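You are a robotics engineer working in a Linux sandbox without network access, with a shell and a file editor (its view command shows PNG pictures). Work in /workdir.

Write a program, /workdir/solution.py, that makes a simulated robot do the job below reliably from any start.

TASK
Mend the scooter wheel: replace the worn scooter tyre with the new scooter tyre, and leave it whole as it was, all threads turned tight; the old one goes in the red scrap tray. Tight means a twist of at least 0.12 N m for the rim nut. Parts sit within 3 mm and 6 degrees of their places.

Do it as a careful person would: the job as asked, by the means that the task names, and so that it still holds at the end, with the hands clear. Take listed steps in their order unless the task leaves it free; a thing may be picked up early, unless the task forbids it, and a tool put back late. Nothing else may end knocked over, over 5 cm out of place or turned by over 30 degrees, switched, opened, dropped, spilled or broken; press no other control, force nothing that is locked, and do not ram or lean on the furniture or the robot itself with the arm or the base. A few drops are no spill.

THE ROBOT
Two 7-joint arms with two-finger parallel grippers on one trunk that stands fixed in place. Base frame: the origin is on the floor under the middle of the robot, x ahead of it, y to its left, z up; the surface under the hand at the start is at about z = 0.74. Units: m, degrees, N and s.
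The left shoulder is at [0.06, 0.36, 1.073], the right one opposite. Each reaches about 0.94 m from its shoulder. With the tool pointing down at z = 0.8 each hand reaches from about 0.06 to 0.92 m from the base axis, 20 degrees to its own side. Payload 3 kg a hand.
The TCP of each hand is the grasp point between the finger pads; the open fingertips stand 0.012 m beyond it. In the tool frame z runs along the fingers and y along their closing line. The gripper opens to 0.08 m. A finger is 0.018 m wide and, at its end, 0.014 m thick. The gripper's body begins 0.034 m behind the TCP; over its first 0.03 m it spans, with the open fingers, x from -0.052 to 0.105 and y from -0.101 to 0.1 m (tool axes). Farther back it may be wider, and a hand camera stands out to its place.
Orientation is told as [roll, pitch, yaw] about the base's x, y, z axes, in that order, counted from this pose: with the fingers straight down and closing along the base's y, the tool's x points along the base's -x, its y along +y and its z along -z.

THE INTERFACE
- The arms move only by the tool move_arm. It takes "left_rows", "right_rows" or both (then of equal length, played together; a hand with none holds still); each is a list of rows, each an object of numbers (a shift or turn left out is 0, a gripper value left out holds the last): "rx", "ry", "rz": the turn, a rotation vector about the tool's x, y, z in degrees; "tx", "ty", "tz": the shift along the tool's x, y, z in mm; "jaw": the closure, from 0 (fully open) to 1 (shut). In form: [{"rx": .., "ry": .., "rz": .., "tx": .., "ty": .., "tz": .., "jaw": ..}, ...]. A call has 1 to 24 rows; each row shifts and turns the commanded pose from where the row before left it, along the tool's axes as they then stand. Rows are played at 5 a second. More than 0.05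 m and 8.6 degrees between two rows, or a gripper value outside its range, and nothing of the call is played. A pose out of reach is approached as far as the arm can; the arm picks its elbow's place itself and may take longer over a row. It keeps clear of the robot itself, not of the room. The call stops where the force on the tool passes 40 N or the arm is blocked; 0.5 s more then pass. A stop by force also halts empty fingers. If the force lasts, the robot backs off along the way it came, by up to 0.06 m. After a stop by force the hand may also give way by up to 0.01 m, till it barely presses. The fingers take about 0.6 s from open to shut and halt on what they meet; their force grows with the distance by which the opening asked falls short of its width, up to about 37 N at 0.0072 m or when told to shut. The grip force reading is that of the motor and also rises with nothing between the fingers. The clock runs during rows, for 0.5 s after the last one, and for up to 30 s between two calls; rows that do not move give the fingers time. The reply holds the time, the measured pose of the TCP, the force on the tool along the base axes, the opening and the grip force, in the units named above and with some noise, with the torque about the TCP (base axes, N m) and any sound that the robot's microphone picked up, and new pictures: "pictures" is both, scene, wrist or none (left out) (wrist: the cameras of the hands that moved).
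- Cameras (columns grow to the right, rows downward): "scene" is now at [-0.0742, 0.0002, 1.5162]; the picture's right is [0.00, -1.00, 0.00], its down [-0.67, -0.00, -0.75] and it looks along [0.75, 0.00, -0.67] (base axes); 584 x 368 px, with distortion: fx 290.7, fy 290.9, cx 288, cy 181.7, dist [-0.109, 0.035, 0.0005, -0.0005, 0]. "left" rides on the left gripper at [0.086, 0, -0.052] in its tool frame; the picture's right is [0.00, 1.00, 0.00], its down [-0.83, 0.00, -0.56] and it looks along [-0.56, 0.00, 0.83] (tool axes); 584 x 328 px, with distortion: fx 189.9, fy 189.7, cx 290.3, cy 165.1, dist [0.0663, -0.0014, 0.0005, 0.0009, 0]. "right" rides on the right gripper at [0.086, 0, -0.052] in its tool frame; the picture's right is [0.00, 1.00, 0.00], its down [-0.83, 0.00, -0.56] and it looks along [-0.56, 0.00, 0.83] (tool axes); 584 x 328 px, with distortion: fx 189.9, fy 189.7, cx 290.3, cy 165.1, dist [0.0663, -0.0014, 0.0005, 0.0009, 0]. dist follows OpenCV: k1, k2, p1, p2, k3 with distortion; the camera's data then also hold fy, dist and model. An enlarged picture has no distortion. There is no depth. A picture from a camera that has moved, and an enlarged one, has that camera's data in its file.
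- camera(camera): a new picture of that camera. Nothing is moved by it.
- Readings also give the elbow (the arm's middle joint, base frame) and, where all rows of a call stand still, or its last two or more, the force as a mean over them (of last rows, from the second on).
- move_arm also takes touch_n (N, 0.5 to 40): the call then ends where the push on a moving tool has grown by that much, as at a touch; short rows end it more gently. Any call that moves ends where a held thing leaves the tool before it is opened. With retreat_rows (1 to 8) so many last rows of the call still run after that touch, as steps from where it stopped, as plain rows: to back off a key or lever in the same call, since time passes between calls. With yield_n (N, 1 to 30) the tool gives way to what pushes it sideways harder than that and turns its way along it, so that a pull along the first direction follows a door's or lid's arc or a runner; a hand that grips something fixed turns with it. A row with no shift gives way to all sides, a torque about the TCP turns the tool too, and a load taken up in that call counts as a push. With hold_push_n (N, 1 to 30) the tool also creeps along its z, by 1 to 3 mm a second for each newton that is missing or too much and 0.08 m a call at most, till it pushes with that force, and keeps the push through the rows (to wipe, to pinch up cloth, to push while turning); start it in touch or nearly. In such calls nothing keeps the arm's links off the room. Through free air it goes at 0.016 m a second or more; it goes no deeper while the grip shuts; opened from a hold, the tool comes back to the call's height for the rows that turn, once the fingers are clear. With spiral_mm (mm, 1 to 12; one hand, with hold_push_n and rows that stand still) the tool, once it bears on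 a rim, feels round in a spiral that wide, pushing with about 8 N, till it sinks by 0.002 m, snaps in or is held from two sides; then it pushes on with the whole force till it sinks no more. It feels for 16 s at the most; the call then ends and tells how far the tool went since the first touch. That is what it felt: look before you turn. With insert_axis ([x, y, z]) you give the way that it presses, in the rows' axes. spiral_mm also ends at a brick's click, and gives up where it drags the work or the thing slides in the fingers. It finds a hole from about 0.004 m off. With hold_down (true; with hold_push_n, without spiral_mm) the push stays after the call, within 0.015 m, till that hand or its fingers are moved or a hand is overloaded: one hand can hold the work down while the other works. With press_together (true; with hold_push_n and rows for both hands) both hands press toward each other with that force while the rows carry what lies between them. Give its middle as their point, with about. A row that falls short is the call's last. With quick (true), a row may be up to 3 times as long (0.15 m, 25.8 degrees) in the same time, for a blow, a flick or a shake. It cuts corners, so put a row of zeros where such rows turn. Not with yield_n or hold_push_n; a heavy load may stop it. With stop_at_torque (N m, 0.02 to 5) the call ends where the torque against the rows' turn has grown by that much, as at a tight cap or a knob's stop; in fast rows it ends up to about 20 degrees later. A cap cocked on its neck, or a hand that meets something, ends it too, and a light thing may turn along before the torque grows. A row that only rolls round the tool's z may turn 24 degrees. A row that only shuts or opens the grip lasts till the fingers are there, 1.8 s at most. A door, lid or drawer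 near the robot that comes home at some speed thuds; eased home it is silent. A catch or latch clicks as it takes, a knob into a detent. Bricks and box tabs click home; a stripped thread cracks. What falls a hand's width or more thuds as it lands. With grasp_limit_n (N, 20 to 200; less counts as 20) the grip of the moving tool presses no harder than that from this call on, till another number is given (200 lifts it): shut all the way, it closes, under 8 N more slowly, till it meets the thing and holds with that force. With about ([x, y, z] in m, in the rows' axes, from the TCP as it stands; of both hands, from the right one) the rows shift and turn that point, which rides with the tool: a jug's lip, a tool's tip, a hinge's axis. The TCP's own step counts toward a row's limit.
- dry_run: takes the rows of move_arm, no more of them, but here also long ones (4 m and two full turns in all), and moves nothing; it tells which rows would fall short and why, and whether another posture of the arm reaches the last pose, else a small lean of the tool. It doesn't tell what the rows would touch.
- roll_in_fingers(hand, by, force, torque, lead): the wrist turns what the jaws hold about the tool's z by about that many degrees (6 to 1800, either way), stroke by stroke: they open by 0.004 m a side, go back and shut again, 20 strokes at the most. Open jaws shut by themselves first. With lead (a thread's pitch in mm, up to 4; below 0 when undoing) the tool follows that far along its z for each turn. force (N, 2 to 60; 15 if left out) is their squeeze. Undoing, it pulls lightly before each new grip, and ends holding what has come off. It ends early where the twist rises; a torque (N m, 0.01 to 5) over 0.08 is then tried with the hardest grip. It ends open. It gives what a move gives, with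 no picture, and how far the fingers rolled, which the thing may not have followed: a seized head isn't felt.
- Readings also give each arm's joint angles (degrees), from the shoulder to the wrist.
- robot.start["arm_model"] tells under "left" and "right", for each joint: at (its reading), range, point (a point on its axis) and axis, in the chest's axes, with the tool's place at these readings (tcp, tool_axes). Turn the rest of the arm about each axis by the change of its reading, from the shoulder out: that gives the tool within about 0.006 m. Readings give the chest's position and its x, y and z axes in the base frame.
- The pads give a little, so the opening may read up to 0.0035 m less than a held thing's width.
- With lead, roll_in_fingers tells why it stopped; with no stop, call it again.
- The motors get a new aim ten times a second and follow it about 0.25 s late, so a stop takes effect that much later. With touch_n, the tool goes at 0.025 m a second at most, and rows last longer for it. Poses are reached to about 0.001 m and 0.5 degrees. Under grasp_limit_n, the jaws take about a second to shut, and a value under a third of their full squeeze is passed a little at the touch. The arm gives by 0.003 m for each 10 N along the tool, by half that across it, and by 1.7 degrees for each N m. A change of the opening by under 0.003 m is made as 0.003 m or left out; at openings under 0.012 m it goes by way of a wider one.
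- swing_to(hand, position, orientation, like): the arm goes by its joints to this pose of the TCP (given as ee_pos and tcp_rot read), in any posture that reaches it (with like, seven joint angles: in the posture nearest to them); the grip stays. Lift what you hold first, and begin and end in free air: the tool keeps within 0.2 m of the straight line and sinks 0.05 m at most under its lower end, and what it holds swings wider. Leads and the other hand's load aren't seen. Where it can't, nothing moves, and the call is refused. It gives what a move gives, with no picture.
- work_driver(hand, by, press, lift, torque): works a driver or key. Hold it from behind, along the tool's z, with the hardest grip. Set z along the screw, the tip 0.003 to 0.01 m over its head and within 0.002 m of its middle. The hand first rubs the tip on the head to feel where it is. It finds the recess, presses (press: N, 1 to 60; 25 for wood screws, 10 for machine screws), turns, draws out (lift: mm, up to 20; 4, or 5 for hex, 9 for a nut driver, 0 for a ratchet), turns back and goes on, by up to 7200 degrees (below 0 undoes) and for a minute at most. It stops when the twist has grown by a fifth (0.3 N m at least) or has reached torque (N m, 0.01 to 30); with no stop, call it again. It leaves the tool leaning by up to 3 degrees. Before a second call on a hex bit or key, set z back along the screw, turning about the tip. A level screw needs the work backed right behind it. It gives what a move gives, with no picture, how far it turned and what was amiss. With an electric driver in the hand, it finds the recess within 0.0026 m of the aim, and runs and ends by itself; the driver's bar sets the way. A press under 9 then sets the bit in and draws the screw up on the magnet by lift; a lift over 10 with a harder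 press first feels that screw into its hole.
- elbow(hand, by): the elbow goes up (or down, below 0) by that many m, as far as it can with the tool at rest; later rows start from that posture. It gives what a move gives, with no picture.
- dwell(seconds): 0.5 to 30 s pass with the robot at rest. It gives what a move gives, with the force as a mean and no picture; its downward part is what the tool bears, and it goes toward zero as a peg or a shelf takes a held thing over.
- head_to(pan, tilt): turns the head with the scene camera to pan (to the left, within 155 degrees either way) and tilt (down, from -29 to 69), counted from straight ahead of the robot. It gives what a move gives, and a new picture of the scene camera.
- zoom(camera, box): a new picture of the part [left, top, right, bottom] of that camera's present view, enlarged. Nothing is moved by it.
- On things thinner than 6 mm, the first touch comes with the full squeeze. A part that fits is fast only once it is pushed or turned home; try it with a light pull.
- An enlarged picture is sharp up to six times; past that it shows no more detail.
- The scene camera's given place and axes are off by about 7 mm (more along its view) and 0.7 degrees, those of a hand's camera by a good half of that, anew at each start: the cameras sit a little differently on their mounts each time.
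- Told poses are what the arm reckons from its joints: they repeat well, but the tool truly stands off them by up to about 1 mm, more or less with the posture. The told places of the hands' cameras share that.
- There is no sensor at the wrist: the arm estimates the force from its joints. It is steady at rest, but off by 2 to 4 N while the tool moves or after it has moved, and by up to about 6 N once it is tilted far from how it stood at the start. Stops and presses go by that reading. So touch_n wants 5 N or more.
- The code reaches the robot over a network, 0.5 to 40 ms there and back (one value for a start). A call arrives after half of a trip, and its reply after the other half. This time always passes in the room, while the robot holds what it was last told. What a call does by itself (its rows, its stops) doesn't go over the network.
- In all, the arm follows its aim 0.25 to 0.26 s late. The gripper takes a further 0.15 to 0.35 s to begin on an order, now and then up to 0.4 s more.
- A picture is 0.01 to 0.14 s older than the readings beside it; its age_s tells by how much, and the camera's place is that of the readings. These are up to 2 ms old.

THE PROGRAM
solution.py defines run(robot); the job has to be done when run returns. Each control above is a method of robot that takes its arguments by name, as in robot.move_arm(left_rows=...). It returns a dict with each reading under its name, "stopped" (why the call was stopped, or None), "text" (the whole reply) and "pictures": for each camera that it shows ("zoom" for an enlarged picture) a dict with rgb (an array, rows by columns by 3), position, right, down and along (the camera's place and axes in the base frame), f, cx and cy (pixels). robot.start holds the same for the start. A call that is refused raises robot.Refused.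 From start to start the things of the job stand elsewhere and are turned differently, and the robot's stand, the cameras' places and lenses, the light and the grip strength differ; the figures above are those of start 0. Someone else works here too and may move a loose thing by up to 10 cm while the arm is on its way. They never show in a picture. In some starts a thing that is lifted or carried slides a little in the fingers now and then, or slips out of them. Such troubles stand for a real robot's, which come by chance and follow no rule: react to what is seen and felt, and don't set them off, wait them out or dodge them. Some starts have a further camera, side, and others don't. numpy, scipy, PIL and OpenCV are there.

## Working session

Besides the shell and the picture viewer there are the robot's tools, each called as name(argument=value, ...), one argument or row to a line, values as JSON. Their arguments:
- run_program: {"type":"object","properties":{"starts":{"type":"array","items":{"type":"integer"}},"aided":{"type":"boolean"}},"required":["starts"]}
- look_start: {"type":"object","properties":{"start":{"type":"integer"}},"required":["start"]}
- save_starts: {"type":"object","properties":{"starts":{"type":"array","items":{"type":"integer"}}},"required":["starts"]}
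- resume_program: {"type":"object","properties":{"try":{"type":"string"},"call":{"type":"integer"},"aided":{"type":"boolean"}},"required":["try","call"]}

Start 0 reads:
time_s: 0.0
left_ee_pos: [0.4883, 0.255, 1.1266]
left_tcp_rot: [0.0, 0.0, 0.0]
left_force: [0.1, 0.1, 0.1]
left_wrist_torque: [-0.01, 0.01, 0.0]
left_width: 0.0799
left_grip_force: 0.1
left_joint angles: [5.6, -20.9, 7.3, 132.2, 2.8, 68.5, 11.4]
left_elbow: [0.0229, 0.3533, 1.3972]
right_ee_pos: [0.5423, -0.2149, 1.1252]
right_tcp_rot: [0.0, -0.1, -0.1]
right_force: [0.1, 0.0, 0.0]
right_wrist_torque: [0.0, 0.01, 0.0]
right_width: 0.0799
right_grip_force: 0.1
right_joint angles: [11.0, -9.7, 5.4, 121.5, 0.9, 68.1, 16.1]
right_elbow: [0.0862, -0.347, 1.398]
chest position: [-0.0001, -0.0001, 1.073]
chest axes: [[1.0, 0.0, 0.0], [0.0, 1.0, 0.0], [0.0, 0.0, 1.0]]
head pan, tilt: [0.1, 41.8]
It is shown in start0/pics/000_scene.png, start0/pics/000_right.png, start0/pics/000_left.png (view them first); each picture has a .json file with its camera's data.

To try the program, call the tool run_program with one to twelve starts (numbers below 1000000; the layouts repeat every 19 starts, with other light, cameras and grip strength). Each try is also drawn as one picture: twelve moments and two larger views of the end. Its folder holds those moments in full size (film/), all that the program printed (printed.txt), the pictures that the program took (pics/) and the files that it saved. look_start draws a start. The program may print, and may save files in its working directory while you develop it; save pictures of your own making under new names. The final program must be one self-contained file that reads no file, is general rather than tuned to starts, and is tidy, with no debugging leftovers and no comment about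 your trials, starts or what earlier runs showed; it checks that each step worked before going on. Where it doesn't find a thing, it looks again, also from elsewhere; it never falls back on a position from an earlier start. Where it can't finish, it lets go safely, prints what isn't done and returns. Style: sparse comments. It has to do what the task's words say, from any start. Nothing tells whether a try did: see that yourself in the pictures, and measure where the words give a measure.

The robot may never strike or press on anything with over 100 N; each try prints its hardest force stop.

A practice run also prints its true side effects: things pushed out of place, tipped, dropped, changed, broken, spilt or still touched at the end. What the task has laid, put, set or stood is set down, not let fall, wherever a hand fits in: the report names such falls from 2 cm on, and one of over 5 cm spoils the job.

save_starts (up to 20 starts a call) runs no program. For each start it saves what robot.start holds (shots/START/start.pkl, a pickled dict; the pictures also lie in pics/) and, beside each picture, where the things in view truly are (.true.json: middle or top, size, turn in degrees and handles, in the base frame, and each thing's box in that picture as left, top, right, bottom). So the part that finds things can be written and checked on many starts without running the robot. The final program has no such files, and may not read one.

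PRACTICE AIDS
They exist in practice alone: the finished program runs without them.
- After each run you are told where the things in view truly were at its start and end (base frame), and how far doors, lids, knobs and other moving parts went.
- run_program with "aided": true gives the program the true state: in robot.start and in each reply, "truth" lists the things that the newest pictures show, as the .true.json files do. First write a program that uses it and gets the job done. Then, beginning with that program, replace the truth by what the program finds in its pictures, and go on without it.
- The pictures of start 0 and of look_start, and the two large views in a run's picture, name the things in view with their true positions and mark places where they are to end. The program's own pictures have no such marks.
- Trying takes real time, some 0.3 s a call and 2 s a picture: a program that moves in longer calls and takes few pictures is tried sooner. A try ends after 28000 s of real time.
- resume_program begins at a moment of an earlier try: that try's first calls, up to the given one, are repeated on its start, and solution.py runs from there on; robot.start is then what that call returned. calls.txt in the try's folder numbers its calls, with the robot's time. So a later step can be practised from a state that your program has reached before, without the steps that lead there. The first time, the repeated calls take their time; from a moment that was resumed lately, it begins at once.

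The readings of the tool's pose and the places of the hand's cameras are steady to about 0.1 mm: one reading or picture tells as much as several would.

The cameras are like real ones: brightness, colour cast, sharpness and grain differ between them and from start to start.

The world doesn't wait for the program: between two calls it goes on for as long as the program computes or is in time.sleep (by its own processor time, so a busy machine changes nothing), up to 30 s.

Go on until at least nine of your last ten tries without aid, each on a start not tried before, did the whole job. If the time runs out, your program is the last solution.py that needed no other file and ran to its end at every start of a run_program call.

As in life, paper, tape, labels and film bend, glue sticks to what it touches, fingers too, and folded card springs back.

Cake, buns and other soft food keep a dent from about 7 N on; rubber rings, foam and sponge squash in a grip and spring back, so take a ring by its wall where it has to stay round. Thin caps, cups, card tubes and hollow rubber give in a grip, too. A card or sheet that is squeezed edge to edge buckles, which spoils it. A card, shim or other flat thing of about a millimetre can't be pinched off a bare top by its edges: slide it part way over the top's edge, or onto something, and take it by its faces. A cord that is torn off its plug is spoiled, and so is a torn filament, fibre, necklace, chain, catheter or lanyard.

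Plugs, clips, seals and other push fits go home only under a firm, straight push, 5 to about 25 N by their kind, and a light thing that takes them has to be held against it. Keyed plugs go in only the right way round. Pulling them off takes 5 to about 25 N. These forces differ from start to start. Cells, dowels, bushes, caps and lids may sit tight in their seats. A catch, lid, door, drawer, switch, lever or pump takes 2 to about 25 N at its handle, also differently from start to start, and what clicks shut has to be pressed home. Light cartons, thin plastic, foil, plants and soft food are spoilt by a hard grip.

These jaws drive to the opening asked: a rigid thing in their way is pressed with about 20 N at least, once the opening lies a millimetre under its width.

```bash
cd /workdir && ls -laR . | head -50 && cat start0/pics/*.json && nproc && free -g && python3 -c "import cv2, scipy, numpy; print(cv2.__version__, scipy.__version__, numpy.__version__)"
```

```text
.:
total 16
drwxr-xr-x  4 agent agent 4096 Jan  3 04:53 .
drwxr-xr-x 22 root  root  4096 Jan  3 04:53 ..
drwxr-xr-x  2 agent agent 4096 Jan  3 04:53 pics
drwxr-xr-x  3 agent agent 4096 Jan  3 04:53 start0

./pics:
total 8
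drwxr-xr-x 2 agent agent 4096 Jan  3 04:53 .
drwxr-xr-x 4 agent agent 4096 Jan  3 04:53 ..

./start0:
total 12
drwxr-xr-x 3 agent agent 4096 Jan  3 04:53 .
drwxr-xr-x 4 agent agent 4096 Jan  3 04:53 ..
drwxr-xr-x 2 agent agent 4096 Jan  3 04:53 pics

./start0/pics:
total 876
drwxr-xr-x 2 agent agent   4096 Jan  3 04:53 .
drwxr-xr-x 3 agent agent   4096 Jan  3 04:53 ..
-rw-r--r-- 1 agent agent    274 Jan  1  1970 000_left.json
-rw-r--r-- 1 agent agent 274933 Jan  1  1970 000_left.png
-rw-r--r-- 1 agent agent    273 Jan  1  1970 000_right.json
-rw-r--r-- 1 agent agent 234215 Jan  1  1970 000_right.png
-rw-r--r-- 1 agent agent    273 Jan  1  1970 000_scene.json
-rw-r--r-- 1 agent agent 358608 Jan  1  1970 000_scene.png
{"position": [0.4017, 0.2557, 1.1788], "right": [-0.0003, 1.0, 0.0012], "down": [0.8261, -0.0004, 0.5635], "along": [0.5635, 0.0011, -0.8261], "f": 189.9, "cx": 290.3, "cy": 165.1, "fy": 189.7, "dist": [0.0663, -0.0014, 0.0005, 0.0009, 0], "model": "radial", "age_s": 0.055}{"position": [0.4559, -0.2141, 1.1769], "right": [0.0018, 1.0, 0.0008], "down": [0.8258, -0.0019, 0.564], "along": [0.564, -0.0004, -0.8258], "f": 189.9, "cx": 290.3, "cy": 165.1, "fy": 189.7, "dist": [0.0663, -0.0014, 0.0005, 0.0009, 0], "model": "radial", "age_s": 0.033}{"position": [-0.0742, 0.0002, 1.5162], "right": [0.0024, -1.0, 0.0], "down": [-0.6666, -0.0016, -0.7454], "along": [0.7454, 0.0018, -0.6666], "f": 290.7, "cx": 288.0, "cy": 181.7, "fy": 290.9, "dist": [-0.109, 0.035, 0.0005, -0.0005, 0], "model": "radial", "age_s": 0.034}2
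               total        used        free      shared  buff/cache   available
Mem:               3           0           3           0           0           3
Swap:              0           0           0
4.12.0 1.16.1 2.3.5
```

View /workdir/start0/pics/000_scene.png

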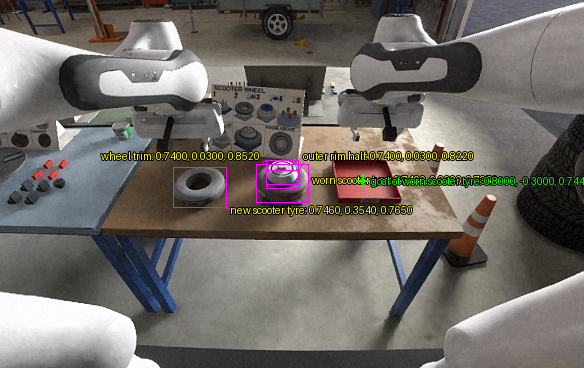

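View /workdir/start0/pics/000_right.png

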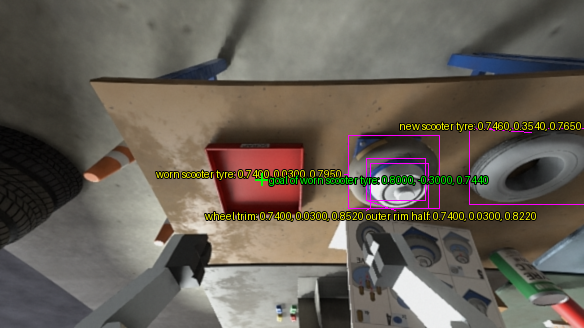

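View /workdir/start0/pics/000_left.png

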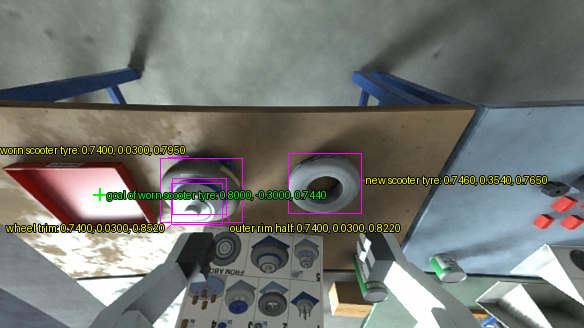

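save_starts(
  starts=[0,1,2,3,4,5,6,7,8,9,10,11,12,13,14,15,16,17,18],
)

```text
shots/0: start.pkl, pics/000_scene.true.json, pics/000_right.true.json, pics/000_left.true.json
shots/1: start.pkl, pics/000_scene.true.json, pics/000_right.true.json, pics/000_left.true.json
shots/2: start.pkl, pics/000_scene.true.json, pics/000_right.true.json, pics/000_left.true.json
shots/3: start.pkl, pics/000_scene.true.json, pics/000_right.true.json, pics/000_left.true.json
shots/4: start.pkl, pics/000_scene.true.json, pics/000_right.true.json, pics/000_left.true.json
shots/5: start.pkl, pics/000_scene.true.json, pics/000_right.true.json, pics/000_left.true.json, pics/000_side.true.json
shots/6: start.pkl, pics/000_scene.true.json, pics/000_right.true.json, pics/000_left.true.json
shots/7: start.pkl, pics/000_scene.true.json, pics/000_right.true.json, pics/000_left.true.json
shots/8: start.pkl, pics/000_scene.true.json, pics/000_right.true.json, pics/000_left.true.json
shots/9: start.pkl, pics/000_scene.true.json, pics/000_right.true.json, pics/000_left.true.json
shots/10: start.pkl, pics/000_scene.true.json, pics/000_right.true.json, pics/000_left.true.json, pics/000_side.true.json
shots/11: start.pkl, pics/000_scene.true.json, pics/000_right.true.json, pics/000_left.true.json
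shots/12: start.pkl, pics/000_scene.true.json, pics/000_right.true.json, pics/000_left.true.json
shots/13: start.pkl, pics/000_scene.true.json, pics/000_right.true.json, pics/000_left.true.json
shots/14: start.pkl, pics/000_scene.true.json, pics/000_right.true.json, pics/000_left.true.json
shots/15: start.pkl, pics/000_scene.true.json, pics/000_right.true.json, pics/000_left.true.json
shots/16: start.pkl, pics/000_scene.true.json, pics/000_right.true.json, pics/000_left.true.json
shots/17: start.pkl, pics/000_scene.true.json, pics/000_right.true.json, pics/000_left.true.json
shots/18: start.pkl, pics/000_scene.true.json, pics/000_right.true.json, pics/000_left.true.json
```

```bash
cd /workdir && cat shots/0/pics/000_scene.true.json; echo; python3 -c "
import pickle,json
d=pickle.load(open('shots/0/start.pkl','rb'))
for k,v in d.items():
    if k=='pictures':
        for c,p in v.items():
            print(c,{a:(b if a!='rgb' else b.shape) for a,b in p.items()})
    else: print(k,v)
"
for i in $(seq 0 18); do echo $i; python3 -c "
import json
d=json.load(open('shots/$i/pics/000_scene.true.json'))
print(json.dumps(d))
"; done
```

```text
{"time_s": 0.0, "things": [{"name": "new scooter tyre", "centre": [0.746, 0.354, 0.765], "size": [0.198, 0.198, 0.05], "yaw": 102.0, "tilt": 0, "foot_top_z": [0.74, 0.79], "box": [173, 167, 226, 207]}, {"name": "outer rim half", "centre": [0.74, 0.03, 0.822], "size": [0.126, 0.126, 0.028], "yaw": -90.0, "tilt": 0, "foot_top_z": [0.808, 0.836], "box": [266, 170, 299, 188]}, {"name": "wheel trim", "centre": [0.74, 0.03, 0.852], "size": [0.114, 0.114, 0.044], "yaw": -90.0, "tilt": 0, "foot_top_z": [0.83, 0.874], "box": [266, 160, 298, 184]}, {"name": "worn scooter tyre", "centre": [0.74, 0.03, 0.795], "size": [0.198, 0.198, 0.05], "yaw": -90.0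, "tilt": 0, "foot_top_z": [0.77, 0.82], "box": [256, 164, 308, 202]}, {"name": "red scrap tray", "top": [0.8, -0.3, 0.744], "size": [0.228, 0.228], "yaw": -90.0}]}
stopped None
text time_s: 0.0
left_ee_pos: [0.4883, 0.255, 1.1266]
left_tcp_rot: [0.0, 0.0, 0.0]
left_force: [0.1, 0.1, 0.1]
left_wrist_torque: [-0.01, 0.01, 0.0]
left_width: 0.0799
left_grip_force: 0.1
left_joint angles: [5.6, -20.9, 7.3, 132.2, 2.8, 68.5, 11.4]
left_elbow: [0.0229, 0.3533, 1.3972]
right_ee_pos: [0.5423, -0.2149, 1.1252]
right_tcp_rot: [0.0, -0.1, -0.1]
right_force: [0.1, 0.0, 0.0]
right_wrist_torque: [0.0, 0.01, 0.0]
right_width: 0.0799
right_grip_force: 0.1
right_joint angles: [11.0, -9.7, 5.4, 121.5, 0.9, 68.1, 16.1]
right_elbow: [0.0862, -0.347, 1.398]
chest position: [-0.0001, -0.0001, 1.073]
chest axes: [[1.0, 0.0, 0.0], [0.0, 1.0, 0.0], [0.0, 0.0, 1.0]]
head pan, tilt: [0.1, 41.8]
time_s 0.0
left_ee_pos [0.4883, 0.255, 1.1266]
left_tcp_rot [0.0, 0.0, 0.0]
left_force [0.1, 0.1, 0.1]
left_wrist_torque [-0.01, 0.01, 0.0]
left_width 0.0799
left_grip_force 0.1
left_joint angles [5.6, -20.9, 7.3, 132.2, 2.8, 68.5, 11.4]
left_elbow [0.0229, 0.3533, 1.3972]
right_ee_pos [0.5423, -0.2149, 1.1252]
right_tcp_rot [0.0, -0.1, -0.1]
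right_force [0.1, 0.0, 0.0]
right_wrist_torque [0.0, 0.01, 0.0]
right_width 0.0799
right_grip_force 0.1
right_joint angles [11.0, -9.7, 5.4, 121.5, 0.9, 68.1, 16.1]
right_elbow [0.0862, -0.347, 1.398]
chest position [-0.0001, -0.0001, 1.073]
chest axes [[1.0, 0.0, 0.0], [0.0, 1.0, 0.0], [0.0, 0.0, 1.0]]
head pan, tilt [0.1, 41.8]
scene {'position': array([-7.4200e-02,  2.0000e-04,  1.5162e+00]), 'right': array([ 0.0024, -1.    ,  0.    ]), 'down': array([-0.6666, -0.0016, -0.7454]), 'along': array([ 0.7454,  0.0018, -0.6666]), 'f': 290.7, 'cx': 288.0, 'cy': 181.7, 'fy': 290.9, 'dist': array([-0.109 ,  0.035 ,  0.0005, -0.0005,  0.    ]), 'model': 'radial', 'age_s': 0.034, 'rgb': (368, 584, 3)}
right {'position': array([ 0.4559, -0.2141,  1.1769]), 'right': array([1.8e-03, 1.0e+00, 8.0e-04]), 'down': array([ 0.8258, -0.0019,  0.564 ]), 'along': array([ 5.640e-01, -4.000e-04, -8.258e-01]), 'f': 189.9, 'cx': 290.3, 'cy': 165.1, 'fy': 189.7, 'dist': array([ 0.0663, -0.0014,  0.0005,  0.0009,  0.    ]), 'model': 'radial', 'age_s': 0.033, 'rgb': (328, 584, 3)}
left {'position': array([0.4017, 0.2557, 1.1788]), 'right': array([-3.0e-04,  1.0e+00,  1.2e-03]), 'down': array([ 8.261e-01, -4.000e-04,  5.635e-01]), 'along': array([ 0.5635,  0.0011, -0.8261]), 'f': 189.9, 'cx': 290.3, 'cy': 165.1, 'fy': 189.7, 'dist': array([ 0.0663, -0.0014,  0.0005,  0.0009,  0.    ]), 'model': 'radial', 'age_s': 0.055, 'rgb': (328, 584, 3)}
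arm_model {'left': {'at': [5.62, -20.9, 7.29, 132.21, 2.79, 68.52, 11.4], 'range': [[-164.0, 164.0], [-99.0, 99.0], [-164.0, 164.0], [6.0, 174.0], [-164.0, 164.0], [-33.0, 179.0], [-209.0, 119.0]], 'point': [[0.06, 0.36, 0.0], [0.06, 0.36, 0.0], [-0.0522, 0.371, 0.2952], [0.0229, 0.3531, 0.3244], [0.402, 0.2725, 0.2607], [0.402, 0.2725, 0.2607], [0.4883, 0.2551, 0.1538]], 'axis': [[0.0, 0.0, -1.0], [0.0979, 0.9952, 0.0], [0.355, -0.0349, -0.9342], [0.2151, 0.9756, 0.0453], [-0.9124, 0.1842, 0.3656], [0.1978, 0.9802, -0.0001], [-0.0006, 0.0002, 1.0]], 'slides': [False, False, False, False, False, False, False], 'tcp': [0.4883, 0.2551, 0.0538], 'tool_axes': [[-1.0, 0.0002, -0.0006], [0.0002, 1.0, -0.0002], [0.0006, -0.0002, -1.0]]}, 'right': {'at': [11.02, -9.69, 5.42, 121.48, 0.93, 68.12, 16.13], 'range': [[-164.0, 164.0], [-99.0, 99.0], [-164.0, 164.0], [6.0, 174.0], [-164.0, 164.0], [-33.0, 179.0], [-209.0, 119.0]], 'point': [[0.06, -0.36, 0.0], [0.06, -0.36, 0.0], [0.0078, -0.3702, 0.3115], [0.0858, -0.347, 0.3253], [0.4575, -0.239, 0.2591], [0.4575, -0.239, 0.2591], [0.5422, -0.2148, 0.1521]], 'axis': [[0.0, 0.0, 1.0], [-0.1911, 0.9816, 0.0], [-0.1652, -0.0322, 0.9857], [-0.2816, 0.9594, -0.0159], [0.8923, 0.2558, -0.3719], [-0.2758, 0.9612, -0.0008], [0.0011, -0.0005, -1.0]], 'slides': [False, False, False, False, False, False, False], 'tcp': [0.5423, -0.2149, 0.0521], 'tool_axes': [[-1.0, 0.0021, -0.0011], [0.0021, 1.0, -0.0005], [0.0011, -0.0005, -1.0]]}}
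0
{"time_s": 0.0, "things": [{"name": "new scooter tyre", "centre": [0.746, 0.354, 0.765], "size": [0.198, 0.198, 0.05], "yaw": 102.0, "tilt": 0, "foot_top_z": [0.74, 0.79], "box": [173, 167, 226, 207]}, {"name": "outer rim half", "centre": [0.74, 0.03, 0.822], "size": [0.126, 0.126, 0.028], "yaw": -90.0, "tilt": 0, "foot_top_z": [0.808, 0.836], "box": [266, 170, 299, 188]}, {"name": "wheel trim", "centre": [0.74, 0.03, 0.852], "size": [0.114, 0.114, 0.044], "yaw": -90.0, "tilt": 0, "foot_top_z": [0.83, 0.874], "box": [266, 160, 298, 184]}, {"name": "worn scooter tyre", "centre": [0.74, 0.03, 0.795], "size": [0.198, 0.198, 0.05], "yaw": -90.0, "tilt": 0, "foot_top_z": [0.77, 0.82], "box": [256, 164, 308, 202]}, {"name": "red scrap tray", "top": [0.8, -0.3, 0.744], "size": [0.228, 0.228], "yaw": -90.0}]}
1
{"time_s": 0.0, "things": [{"name": "new scooter tyre", "centre": [0.82, 0.436, 0.765], "size": [0.198, 0.198, 0.05], "yaw": -175.0, "tilt": 0, "foot_top_z": [0.74, 0.79], "box": [159, 151, 211, 191]}, {"name": "outer rim half", "centre": [0.74, 0.08, 0.822], "size": [0.126, 0.126, 0.028], "yaw": -90.0, "tilt": 0, "foot_top_z": [0.808, 0.836], "box": [258, 169, 293, 188]}, {"name": "wheel trim", "centre": [0.74, 0.08, 0.852], "size": [0.114, 0.114, 0.044], "yaw": -90.0, "tilt": 0, "foot_top_z": [0.83, 0.874], "box": [258, 158, 292, 184]}, {"name": "worn scooter tyre", "centre": [0.74, 0.08, 0.795], "size": [0.198, 0.198, 0.05], "yaw": -90.0, "tilt": 0, "foot_top_z": [0.77, 0.82], "box": [248, 162, 303, 203]}, {"name": "red scrap tray", "top": [0.8, -0.25, 0.744], "size": [0.228, 0.228], "yaw": -90.0}, {"name": "scrap tray", "centre": [0.8, -0.25, 0.754], "size": [0.24, 0.24, 0.028], "yaw": -90.0, "tilt": 0, "foot_top_z": [0.74, 0.768], "box": [331, 158, 404, 207]}]}
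2
{"time_s": 0.0, "things": [{"name": "new scooter tyre", "centre": [0.751, 0.294, 0.765], "size": [0.198, 0.198, 0.05], "yaw": -179.0, "tilt": 0, "foot_top_z": [0.74, 0.79], "box": [184, 167, 239, 209]}, {"name": "outer rim half", "centre": [0.74, 0.03, 0.822], "size": [0.126, 0.126, 0.028], "yaw": -90.0, "tilt": 0, "foot_top_z": [0.808, 0.836], "box": [265, 174, 301, 192]}, {"name": "wheel trim", "centre": [0.74, 0.03, 0.852], "size": [0.114, 0.114, 0.044], "yaw": -90.0, "tilt": 0, "foot_top_z": [0.83, 0.874], "box": [266, 163, 299, 188]}, {"name": "worn scooter tyre", "centre": [0.74, 0.03, 0.795], "size": [0.198, 0.198, 0.05], "yaw": -90.0, "tilt": 0, "foot_top_z": [0.77, 0.82], "box": [255, 166, 309, 207]}, {"name": "red scrap tray", "top": [0.8, -0.3, 0.744], "size": [0.228, 0.228], "yaw": -90.0}, {"name": "scrap tray", "centre": [0.8, -0.3, 0.754], "size": [0.24, 0.24, 0.028], "yaw": -90.0, "tilt": 0, "foot_top_z": [0.74, 0.768], "box": [334, 162, 408, 210]}]}
3
{"time_s": 0.0, "things": [{"name": "new scooter tyre", "centre": [0.805, 0.585, 0.765], "size": [0.198, 0.198, 0.05], "yaw": 64.0, "tilt": 0, "foot_top_z": [0.74, 0.79], "box": [171, 163, 215, 195]}, {"name": "outer rim half", "centre": [0.79, 0.13, 0.822], "size": [0.126, 0.126, 0.028], "yaw": -90.0, "tilt": 0, "foot_top_z": [0.808, 0.836], "box": [275, 174, 306, 189]}, {"name": "wheel trim", "centre": [0.79, 0.13, 0.852], "size": [0.114, 0.114, 0.044], "yaw": -90.0, "tilt": 0, "foot_top_z": [0.83, 0.874], "box": [277, 165, 304, 185]}, {"name": "worn scooter tyre", "centre": [0.79, 0.13, 0.795], "size": [0.198, 0.198, 0.05], "yaw": -90.0, "tilt": 0, "foot_top_z": [0.77, 0.82], "box": [267, 168, 314, 201]}, {"name": "red scrap tray", "top": [0.85, -0.2, 0.744], "size": [0.228, 0.228], "yaw": -90.0}]}
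4
{"time_s": 0.0, "things": [{"name": "new scooter tyre", "centre": [0.788, 0.395, 0.765], "size": [0.198, 0.198, 0.05], "yaw": 51.0, "tilt": 0, "foot_top_z": [0.74, 0.79], "box": [182, 163, 227, 196]}, {"name": "outer rim half", "centre": [0.74, 0.03, 0.822], "size": [0.126, 0.126, 0.028], "yaw": -90.0, "tilt": 0, "foot_top_z": [0.808, 0.836], "box": [270, 173, 301, 188]}, {"name": "wheel trim", "centre": [0.74, 0.03, 0.852], "size": [0.114, 0.114, 0.044], "yaw": -90.0, "tilt": 0, "foot_top_z": [0.83, 0.874], "box": [272, 164, 299, 185]}, {"name": "worn scooter tyre", "centre": [0.74, 0.03, 0.795], "size": [0.198, 0.198, 0.05], "yaw": -90.0, "tilt": 0, "foot_top_z": [0.77, 0.82], "box": [262, 167, 309, 201]}, {"name": "red scrap tray", "top": [0.8, -0.3, 0.744], "size": [0.228, 0.228], "yaw": -90.0}]}
5
{"time_s": 0.0, "things": [{"name": "new scooter tyre", "centre": [0.779, 0.171, 0.765], "size": [0.198, 0.198, 0.05], "yaw": -19.0, "tilt": 0, "foot_top_z": [0.74, 0.79], "box": [221, 158, 274, 198]}, {"name": "outer rim half", "centre": [0.74, -0.07, 0.822], "size": [0.126, 0.126, 0.028], "yaw": -90.0, "tilt": 0, "foot_top_z": [0.808, 0.836], "box": [293, 168, 328, 185]}, {"name": "wheel trim", "centre": [0.74, -0.07, 0.852], "size": [0.114, 0.114, 0.044], "yaw": -90.0, "tilt": 0, "foot_top_z": [0.83, 0.874], "box": [295, 157, 327, 183]}, {"name": "worn scooter tyre", "centre": [0.74, -0.07, 0.795], "size": [0.198, 0.198, 0.05], "yaw": -90.0, "tilt": 0, "foot_top_z": [0.77, 0.82], "box": [284, 160, 338, 201]}, {"name": "red scrap tray", "top": [0.8, -0.4, 0.744], "size": [0.228, 0.228], "yaw": -90.0}]}
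6
{"time_s": 0.0, "things": [{"name": "new scooter tyre", "centre": [0.802, 0.398, 0.765], "size": [0.198, 0.198, 0.05], "yaw": 157.0, "tilt": 0, "foot_top_z": [0.74, 0.79], "box": [170, 163, 221, 201]}, {"name": "outer rim half", "centre": [0.74, 0.08, 0.822], "size": [0.126, 0.126, 0.028], "yaw": -90.0, "tilt": 0, "foot_top_z": [0.808, 0.836], "box": [257, 175, 292, 192]}, {"name": "wheel trim", "centre": [0.74, 0.08, 0.852], "size": [0.114, 0.114, 0.044], "yaw": -90.0, "tilt": 0, "foot_top_z": [0.83, 0.874], "box": [258, 165, 290, 190]}, {"name": "worn scooter tyre", "centre": [0.74, 0.08, 0.795], "size": [0.198, 0.198, 0.05], "yaw": -90.0, "tilt": 0, "foot_top_z": [0.77, 0.82], "box": [248, 167, 301, 208]}, {"name": "red scrap tray", "top": [0.8, -0.25, 0.744], "size": [0.228, 0.228], "yaw": -90.0}, {"name": "scrap tray", "centre": [0.8, -0.25, 0.754], "size": [0.24, 0.24, 0.028], "yaw": -90.0, "tilt": 0, "foot_top_z": [0.74, 0.768], "box": [326, 163, 398, 209]}]}
7
{"time_s": 0.0, "things": [{"name": "new scooter tyre", "centre": [0.819, 0.401, 0.765], "size": [0.198, 0.198, 0.05], "yaw": -59.0, "tilt": 0, "foot_top_z": [0.74, 0.79], "box": [163, 159, 212, 196]}, {"name": "outer rim half", "centre": [0.74, -0.02, 0.822], "size": [0.126, 0.126, 0.028], "yaw": -90.0, "tilt": 0, "foot_top_z": [0.808, 0.836], "box": [273, 172, 307, 188]}, {"name": "wheel trim", "centre": [0.74, -0.02, 0.852], "size": [0.114, 0.114, 0.044], "yaw": -90.0, "tilt": 0, "foot_top_z": [0.83, 0.874], "box": [275, 161, 305, 185]}, {"name": "worn scooter tyre", "centre": [0.74, -0.02, 0.795], "size": [0.198, 0.198, 0.05], "yaw": -90.0, "tilt": 0, "foot_top_z": [0.77, 0.82], "box": [265, 165, 316, 202]}, {"name": "red scrap tray", "top": [0.8, -0.35, 0.744], "size": [0.228, 0.228], "yaw": -90.0}]}
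8
{"time_s": 0.0, "things": [{"name": "new scooter tyre", "centre": [0.9, 0.398, 0.765], "size": [0.198, 0.198, 0.05], "yaw": -35.0, "tilt": 0, "foot_top_z": [0.74, 0.79], "box": [150, 148, 204, 187]}, {"name": "outer rim half", "centre": [0.74, 0.03, 0.822], "size": [0.126, 0.126, 0.028], "yaw": -90.0, "tilt": 0, "foot_top_z": [0.808, 0.836], "box": [254, 174, 293, 194]}, {"name": "wheel trim", "centre": [0.74, 0.03, 0.852], "size": [0.114, 0.114, 0.044], "yaw": -90.0, "tilt": 0, "foot_top_z": [0.83, 0.874], "box": [256, 163, 292, 191]}, {"name": "worn scooter tyre", "centre": [0.74, 0.03, 0.795], "size": [0.198, 0.198, 0.05], "yaw": -90.0, "tilt": 0, "foot_top_z": [0.77, 0.82], "box": [244, 166, 303, 211]}, {"name": "red scrap tray", "top": [0.8, -0.3, 0.744], "size": [0.228, 0.228], "yaw": -90.0}, {"name": "scrap tray", "centre": [0.8, -0.3, 0.754], "size": [0.24, 0.24, 0.028], "yaw": -90.0, "tilt": 0, "foot_top_z": [0.74, 0.768], "box": [330, 158, 411, 209]}]}
9
{"time_s": 0.0, "things": [{"name": "new scooter tyre", "centre": [0.792, 0.461, 0.765], "size": [0.198, 0.198, 0.05], "yaw": -66.0, "tilt": 0, "foot_top_z": [0.74, 0.79], "box": [163, 165, 212, 200]}, {"name": "outer rim half", "centre": [0.79, 0.13, 0.822], "size": [0.126, 0.126, 0.028], "yaw": -90.0, "tilt": 0, "foot_top_z": [0.808, 0.836], "box": [250, 170, 281, 185]}, {"name": "wheel trim", "centre": [0.79, 0.13, 0.852], "size": [0.114, 0.114, 0.044], "yaw": -90.0, "tilt": 0, "foot_top_z": [0.83, 0.874], "box": [250, 161, 279, 183]}, {"name": "worn scooter tyre", "centre": [0.79, 0.13, 0.795], "size": [0.198, 0.198, 0.05], "yaw": -90.0, "tilt": 0, "foot_top_z": [0.77, 0.82], "box": [241, 164, 289, 200]}, {"name": "red scrap tray", "top": [0.85, -0.2, 0.744], "size": [0.228, 0.228], "yaw": -90.0}, {"name":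 "scrap tray", "centre": [0.85, -0.2, 0.754], "size": [0.24, 0.24, 0.028], "yaw": -90.0, "tilt": 0, "foot_top_z": [0.74, 0.768], "box": [314, 161, 377, 204]}]}
10
{"time_s": 0.0, "things": [{"name": "new scooter tyre", "centre": [0.774, 0.34, 0.765], "size": [0.198, 0.198, 0.05], "yaw": 158.0, "tilt": 0, "foot_top_z": [0.74, 0.79], "box": [181, 159, 228, 194]}, {"name": "outer rim half", "centre": [0.74, 0.03, 0.822], "size": [0.126, 0.126, 0.028], "yaw": -90.0, "tilt": 0, "foot_top_z": [0.808, 0.836], "box": [260, 164, 292, 180]}, {"name": "wheel trim", "centre": [0.74, 0.03, 0.852], "size": [0.114, 0.114, 0.044], "yaw": -90.0, "tilt": 0, "foot_top_z": [0.83, 0.874], "box": [261, 155, 290, 177]}, {"name": "worn scooter tyre", "centre": [0.74, 0.03, 0.795], "size": [0.198, 0.198, 0.05], "yaw": -90.0, "tilt": 0, "foot_top_z": [0.77, 0.82], "box": [252, 158, 300, 193]}, {"name": "red scrap tray", "top": [0.8, -0.3, 0.744], "size": [0.228, 0.228], "yaw": -90.0}]}
11
{"time_s": 0.0, "things": [{"name": "new scooter tyre", "centre": [0.772, 0.28, 0.765], "size": [0.198, 0.198, 0.05], "yaw": 110.0, "tilt": 0, "foot_top_z": [0.74, 0.79], "box": [196, 171, 242, 206]}, {"name": "outer rim half", "centre": [0.74, 0.03, 0.822], "size": [0.126, 0.126, 0.028], "yaw": -90.0, "tilt": 0, "foot_top_z": [0.808, 0.836], "box": [259, 176, 290, 192]}, {"name": "wheel trim", "centre": [0.74, 0.03, 0.852], "size": [0.114, 0.114, 0.044], "yaw": -90.0, "tilt": 0, "foot_top_z": [0.83, 0.874], "box": [261, 168, 288, 189]}, {"name": "worn scooter tyre", "centre": [0.74, 0.03, 0.795], "size": [0.198, 0.198, 0.05], "yaw": -90.0, "tilt": 0, "foot_top_z": [0.77, 0.82], "box": [252, 171, 298, 205]}, {"name": "red scrap tray", "top": [0.8, -0.3, 0.744], "size": [0.228, 0.228], "yaw": -90.0}]}
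12
{"time_s": 0.0, "things": [{"name": "new scooter tyre", "centre": [0.785, 0.32, 0.765], "size": [0.198, 0.198, 0.05], "yaw": -98.0, "tilt": 0, "foot_top_z": [0.74, 0.79], "box": [177, 150, 227, 189]}, {"name": "outer rim half", "centre": [0.74, 0.03, 0.822], "size": [0.126, 0.126, 0.028], "yaw": -90.0, "tilt": 0, "foot_top_z": [0.808, 0.836], "box": [258, 159, 291, 175]}, {"name": "wheel trim", "centre": [0.74, 0.03, 0.852], "size": [0.114, 0.114, 0.044], "yaw": -90.0, "tilt": 0, "foot_top_z": [0.83, 0.874], "box": [258, 149, 290, 173]}, {"name": "worn scooter tyre", "centre": [0.74, 0.03, 0.795], "size": [0.198, 0.198, 0.05], "yaw": -90.0, "tilt": 0, "foot_top_z": [0.77, 0.82], "box": [249, 151, 301, 191]}, {"name": "red scrap tray", "top": [0.8, -0.3, 0.744], "size": [0.228, 0.228], "yaw": -90.0}, {"name": "scrap tray", "centre": [0.8, -0.3, 0.754], "size": [0.24, 0.24, 0.028], "yaw": -90.0, "tilt": 0, "foot_top_z": [0.74, 0.768], "box": [324, 145, 393, 190]}]}
13
{"time_s": 0.0, "things": [{"name": "new scooter tyre", "centre": [0.809, 0.322, 0.765], "size": [0.198, 0.198, 0.05], "yaw": -141.0, "tilt": 0, "foot_top_z": [0.74, 0.79], "box": [212, 140, 259, 174]}, {"name": "outer rim half", "centre": [0.74, -0.07, 0.822], "size": [0.126, 0.126, 0.028], "yaw": -90.0, "tilt": 0, "foot_top_z": [0.808, 0.836], "box": [312, 156, 344, 174]}, {"name": "wheel trim", "centre": [0.74, -0.07, 0.852], "size": [0.114, 0.114, 0.044], "yaw": -90.0, "tilt": 0, "foot_top_z": [0.83, 0.874], "box": [313, 148, 342, 170]}, {"name": "worn scooter tyre", "centre": [0.74, -0.07, 0.795], "size": [0.198, 0.198, 0.05], "yaw": -90.0, "tilt": 0, "foot_top_z": [0.77, 0.82], "box": [302, 150, 352, 187]}, {"name": "red scrap tray", "top": [0.8, -0.4, 0.744], "size": [0.228, 0.228], "yaw": -90.0}, {"name":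 "scrap tray", "centre": [0.8, -0.4, 0.754], "size": [0.24, 0.24, 0.028], "yaw": -90.0, "tilt": 0, "foot_top_z": [0.74, 0.768], "box": [371, 150, 440, 196]}]}
14
{"time_s": 0.0, "things": [{"name": "new scooter tyre", "centre": [0.722, 0.296, 0.765], "size": [0.198, 0.198, 0.05], "yaw": -12.0, "tilt": 0, "foot_top_z": [0.74, 0.79], "box": [177, 164, 236, 209]}, {"name": "outer rim half", "centre": [0.74, 0.03, 0.822], "size": [0.126, 0.126, 0.028], "yaw": -90.0, "tilt": 0, "foot_top_z": [0.808, 0.836], "box": [265, 163, 301, 183]}, {"name": "wheel trim", "centre": [0.74, 0.03, 0.852], "size": [0.114, 0.114, 0.044], "yaw": -90.0, "tilt": 0, "foot_top_z": [0.83, 0.874], "box": [266, 152, 300, 179]}, {"name": "worn scooter tyre", "centre": [0.74, 0.03, 0.795], "size": [0.198, 0.198, 0.05], "yaw": -90.0, "tilt": 0, "foot_top_z": [0.77, 0.82], "box": [255, 156, 312, 199]}, {"name": "red scrap tray", "top": [0.8, -0.3, 0.744], "size": [0.228, 0.228], "yaw": -90.0}, {"name": "scrap tray", "centre": [0.8, -0.3, 0.754], "size": [0.24, 0.24, 0.028], "yaw": -90.0, "tilt": 0, "foot_top_z": [0.74, 0.768], "box": [337, 150, 416, 199]}]}
15
{"time_s": 0.0, "things": [{"name": "new scooter tyre", "centre": [0.746, 0.341, 0.765], "size": [0.198, 0.198, 0.05], "yaw": 147.0, "tilt": 0, "foot_top_z": [0.74, 0.79], "box": [196, 151, 250, 192]}, {"name": "outer rim half", "centre": [0.74, 0.03, 0.822], "size": [0.126, 0.126, 0.028], "yaw": -90.0, "tilt": 0, "foot_top_z": [0.808, 0.836], "box": [289, 160, 325, 179]}, {"name": "wheel trim", "centre": [0.74, 0.03, 0.852], "size": [0.114, 0.114, 0.044], "yaw": -90.0, "tilt": 0, "foot_top_z": [0.83, 0.874], "box": [291, 149, 324, 175]}, {"name": "worn scooter tyre", "centre": [0.74, 0.03, 0.795], "size": [0.198, 0.198, 0.05], "yaw": -90.0, "tilt":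 0, "foot_top_z": [0.77, 0.82], "box": [279, 153, 334, 194]}, {"name": "red scrap tray", "top": [0.8, -0.3, 0.744], "size": [0.228, 0.228], "yaw": -90.0}]}
16
{"time_s": 0.0, "things": [{"name": "new scooter tyre", "centre": [0.728, 0.315, 0.765], "size": [0.198, 0.198, 0.05], "yaw": 53.0, "tilt": 0, "foot_top_z": [0.74, 0.79], "box": [174, 159, 232, 204]}, {"name": "outer rim half", "centre": [0.74, -0.07, 0.822], "size": [0.126, 0.126, 0.028], "yaw": -90.0, "tilt": 0, "foot_top_z": [0.808, 0.836], "box": [295, 159, 333, 178]}, {"name": "wheel trim", "centre": [0.74, -0.07, 0.852], "size": [0.114, 0.114, 0.044], "yaw": -90.0, "tilt": 0, "foot_top_z": [0.83, 0.874], "box": [297, 149, 331, 175]}, {"name": "worn scooter tyre", "centre": [0.74, -0.07, 0.795], "size": [0.198, 0.198, 0.05], "yaw": -90.0, "tilt": 0, "foot_top_z": [0.77, 0.82], "box": [284, 151, 342, 194]}, {"name": "red scrap tray", "top": [0.8, -0.4, 0.744], "size": [0.228, 0.228], "yaw": -90.0}, {"name": "scrap tray", "centre": [0.8, -0.4, 0.754], "size": [0.24, 0.24, 0.028], "yaw": -90.0, "tilt": 0, "foot_top_z": [0.74, 0.768], "box": [363, 145, 444, 194]}]}
17
{"time_s": 0.0, "things": [{"name": "new scooter tyre", "centre": [0.752, 0.293, 0.765], "size": [0.198, 0.198, 0.05], "yaw": 20.0, "tilt": 0, "foot_top_z": [0.74, 0.79], "box": [200, 166, 247, 200]}, {"name": "outer rim half", "centre": [0.74, -0.02, 0.822], "size": [0.126, 0.126, 0.028], "yaw": -90.0, "tilt": 0, "foot_top_z": [0.808, 0.836], "box": [280, 171, 310, 185]}, {"name": "wheel trim", "centre": [0.74, -0.02, 0.852], "size": [0.114, 0.114, 0.044], "yaw": -90.0, "tilt": 0, "foot_top_z": [0.83, 0.874], "box": [282, 161, 309, 183]}, {"name": "worn scooter tyre", "centre": [0.74, -0.02, 0.795], "size": [0.198, 0.198, 0.05], "yaw": -90.0, "tilt":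 0, "foot_top_z": [0.77, 0.82], "box": [272, 165, 318, 199]}, {"name": "red scrap tray", "top": [0.8, -0.35, 0.744], "size": [0.228, 0.228], "yaw": -90.0}, {"name": "scrap tray", "centre": [0.8, -0.35, 0.754], "size": [0.24, 0.24, 0.028], "yaw": -90.0, "tilt": 0, "foot_top_z": [0.74, 0.768], "box": [337, 160, 401, 200]}]}
18
{"time_s": 0.0, "things": [{"name": "new scooter tyre", "centre": [0.748, 0.33, 0.765], "size": [0.198, 0.198, 0.05], "yaw": -121.0, "tilt": 0, "foot_top_z": [0.74, 0.79], "box": [207, 160, 255, 196]}, {"name": "outer rim half", "centre": [0.74, 0.03, 0.822], "size": [0.126, 0.126, 0.028], "yaw": -90.0, "tilt": 0, "foot_top_z": [0.808, 0.836], "box": [285, 167, 317, 183]}, {"name": "wheel trim", "centre": [0.74, 0.03, 0.852], "size": [0.114, 0.114, 0.044], "yaw": -90.0, "tilt": 0, "foot_top_z": [0.83, 0.874], "box": [287, 158, 316, 180]}, {"name": "worn scooter tyre", "centre": [0.74, 0.03, 0.795], "size": [0.198, 0.198, 0.05], "yaw": -90.0, "tilt": 0, "foot_top_z": [0.77, 0.82], "box": [277, 161, 325, 197]}, {"name": "red scrap tray", "top": [0.8, -0.3, 0.744], "size": [0.228, 0.228], "yaw": -90.0}, {"name": "scrap tray", "centre": [0.8, -0.3, 0.754], "size": [0.24, 0.24, 0.028], "yaw": -90.0, "tilt": 0, "foot_top_z": [0.74, 0.768], "box": [348, 159, 412, 204]}]}
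```

```bash
cd /workdir && python3 -c "
import pickle,numpy as np
from PIL import Image
ims=[pickle.load(open(f'shots/{i}/start.pkl','rb'))['pictures']['scene']['rgb'] for i in range(19)]
ims.append(ims[0]*0)
for k in range(2):
    a=ims[k*10:k*10+10]
    a+= [ims[-1]]*2
    Image.fromarray(np.vstack([np.hstack(a[r*3:r*3+3]) for r in range(4)])).save(f'/tmp/m{k}.png')
"
```

```text
(no output)
```

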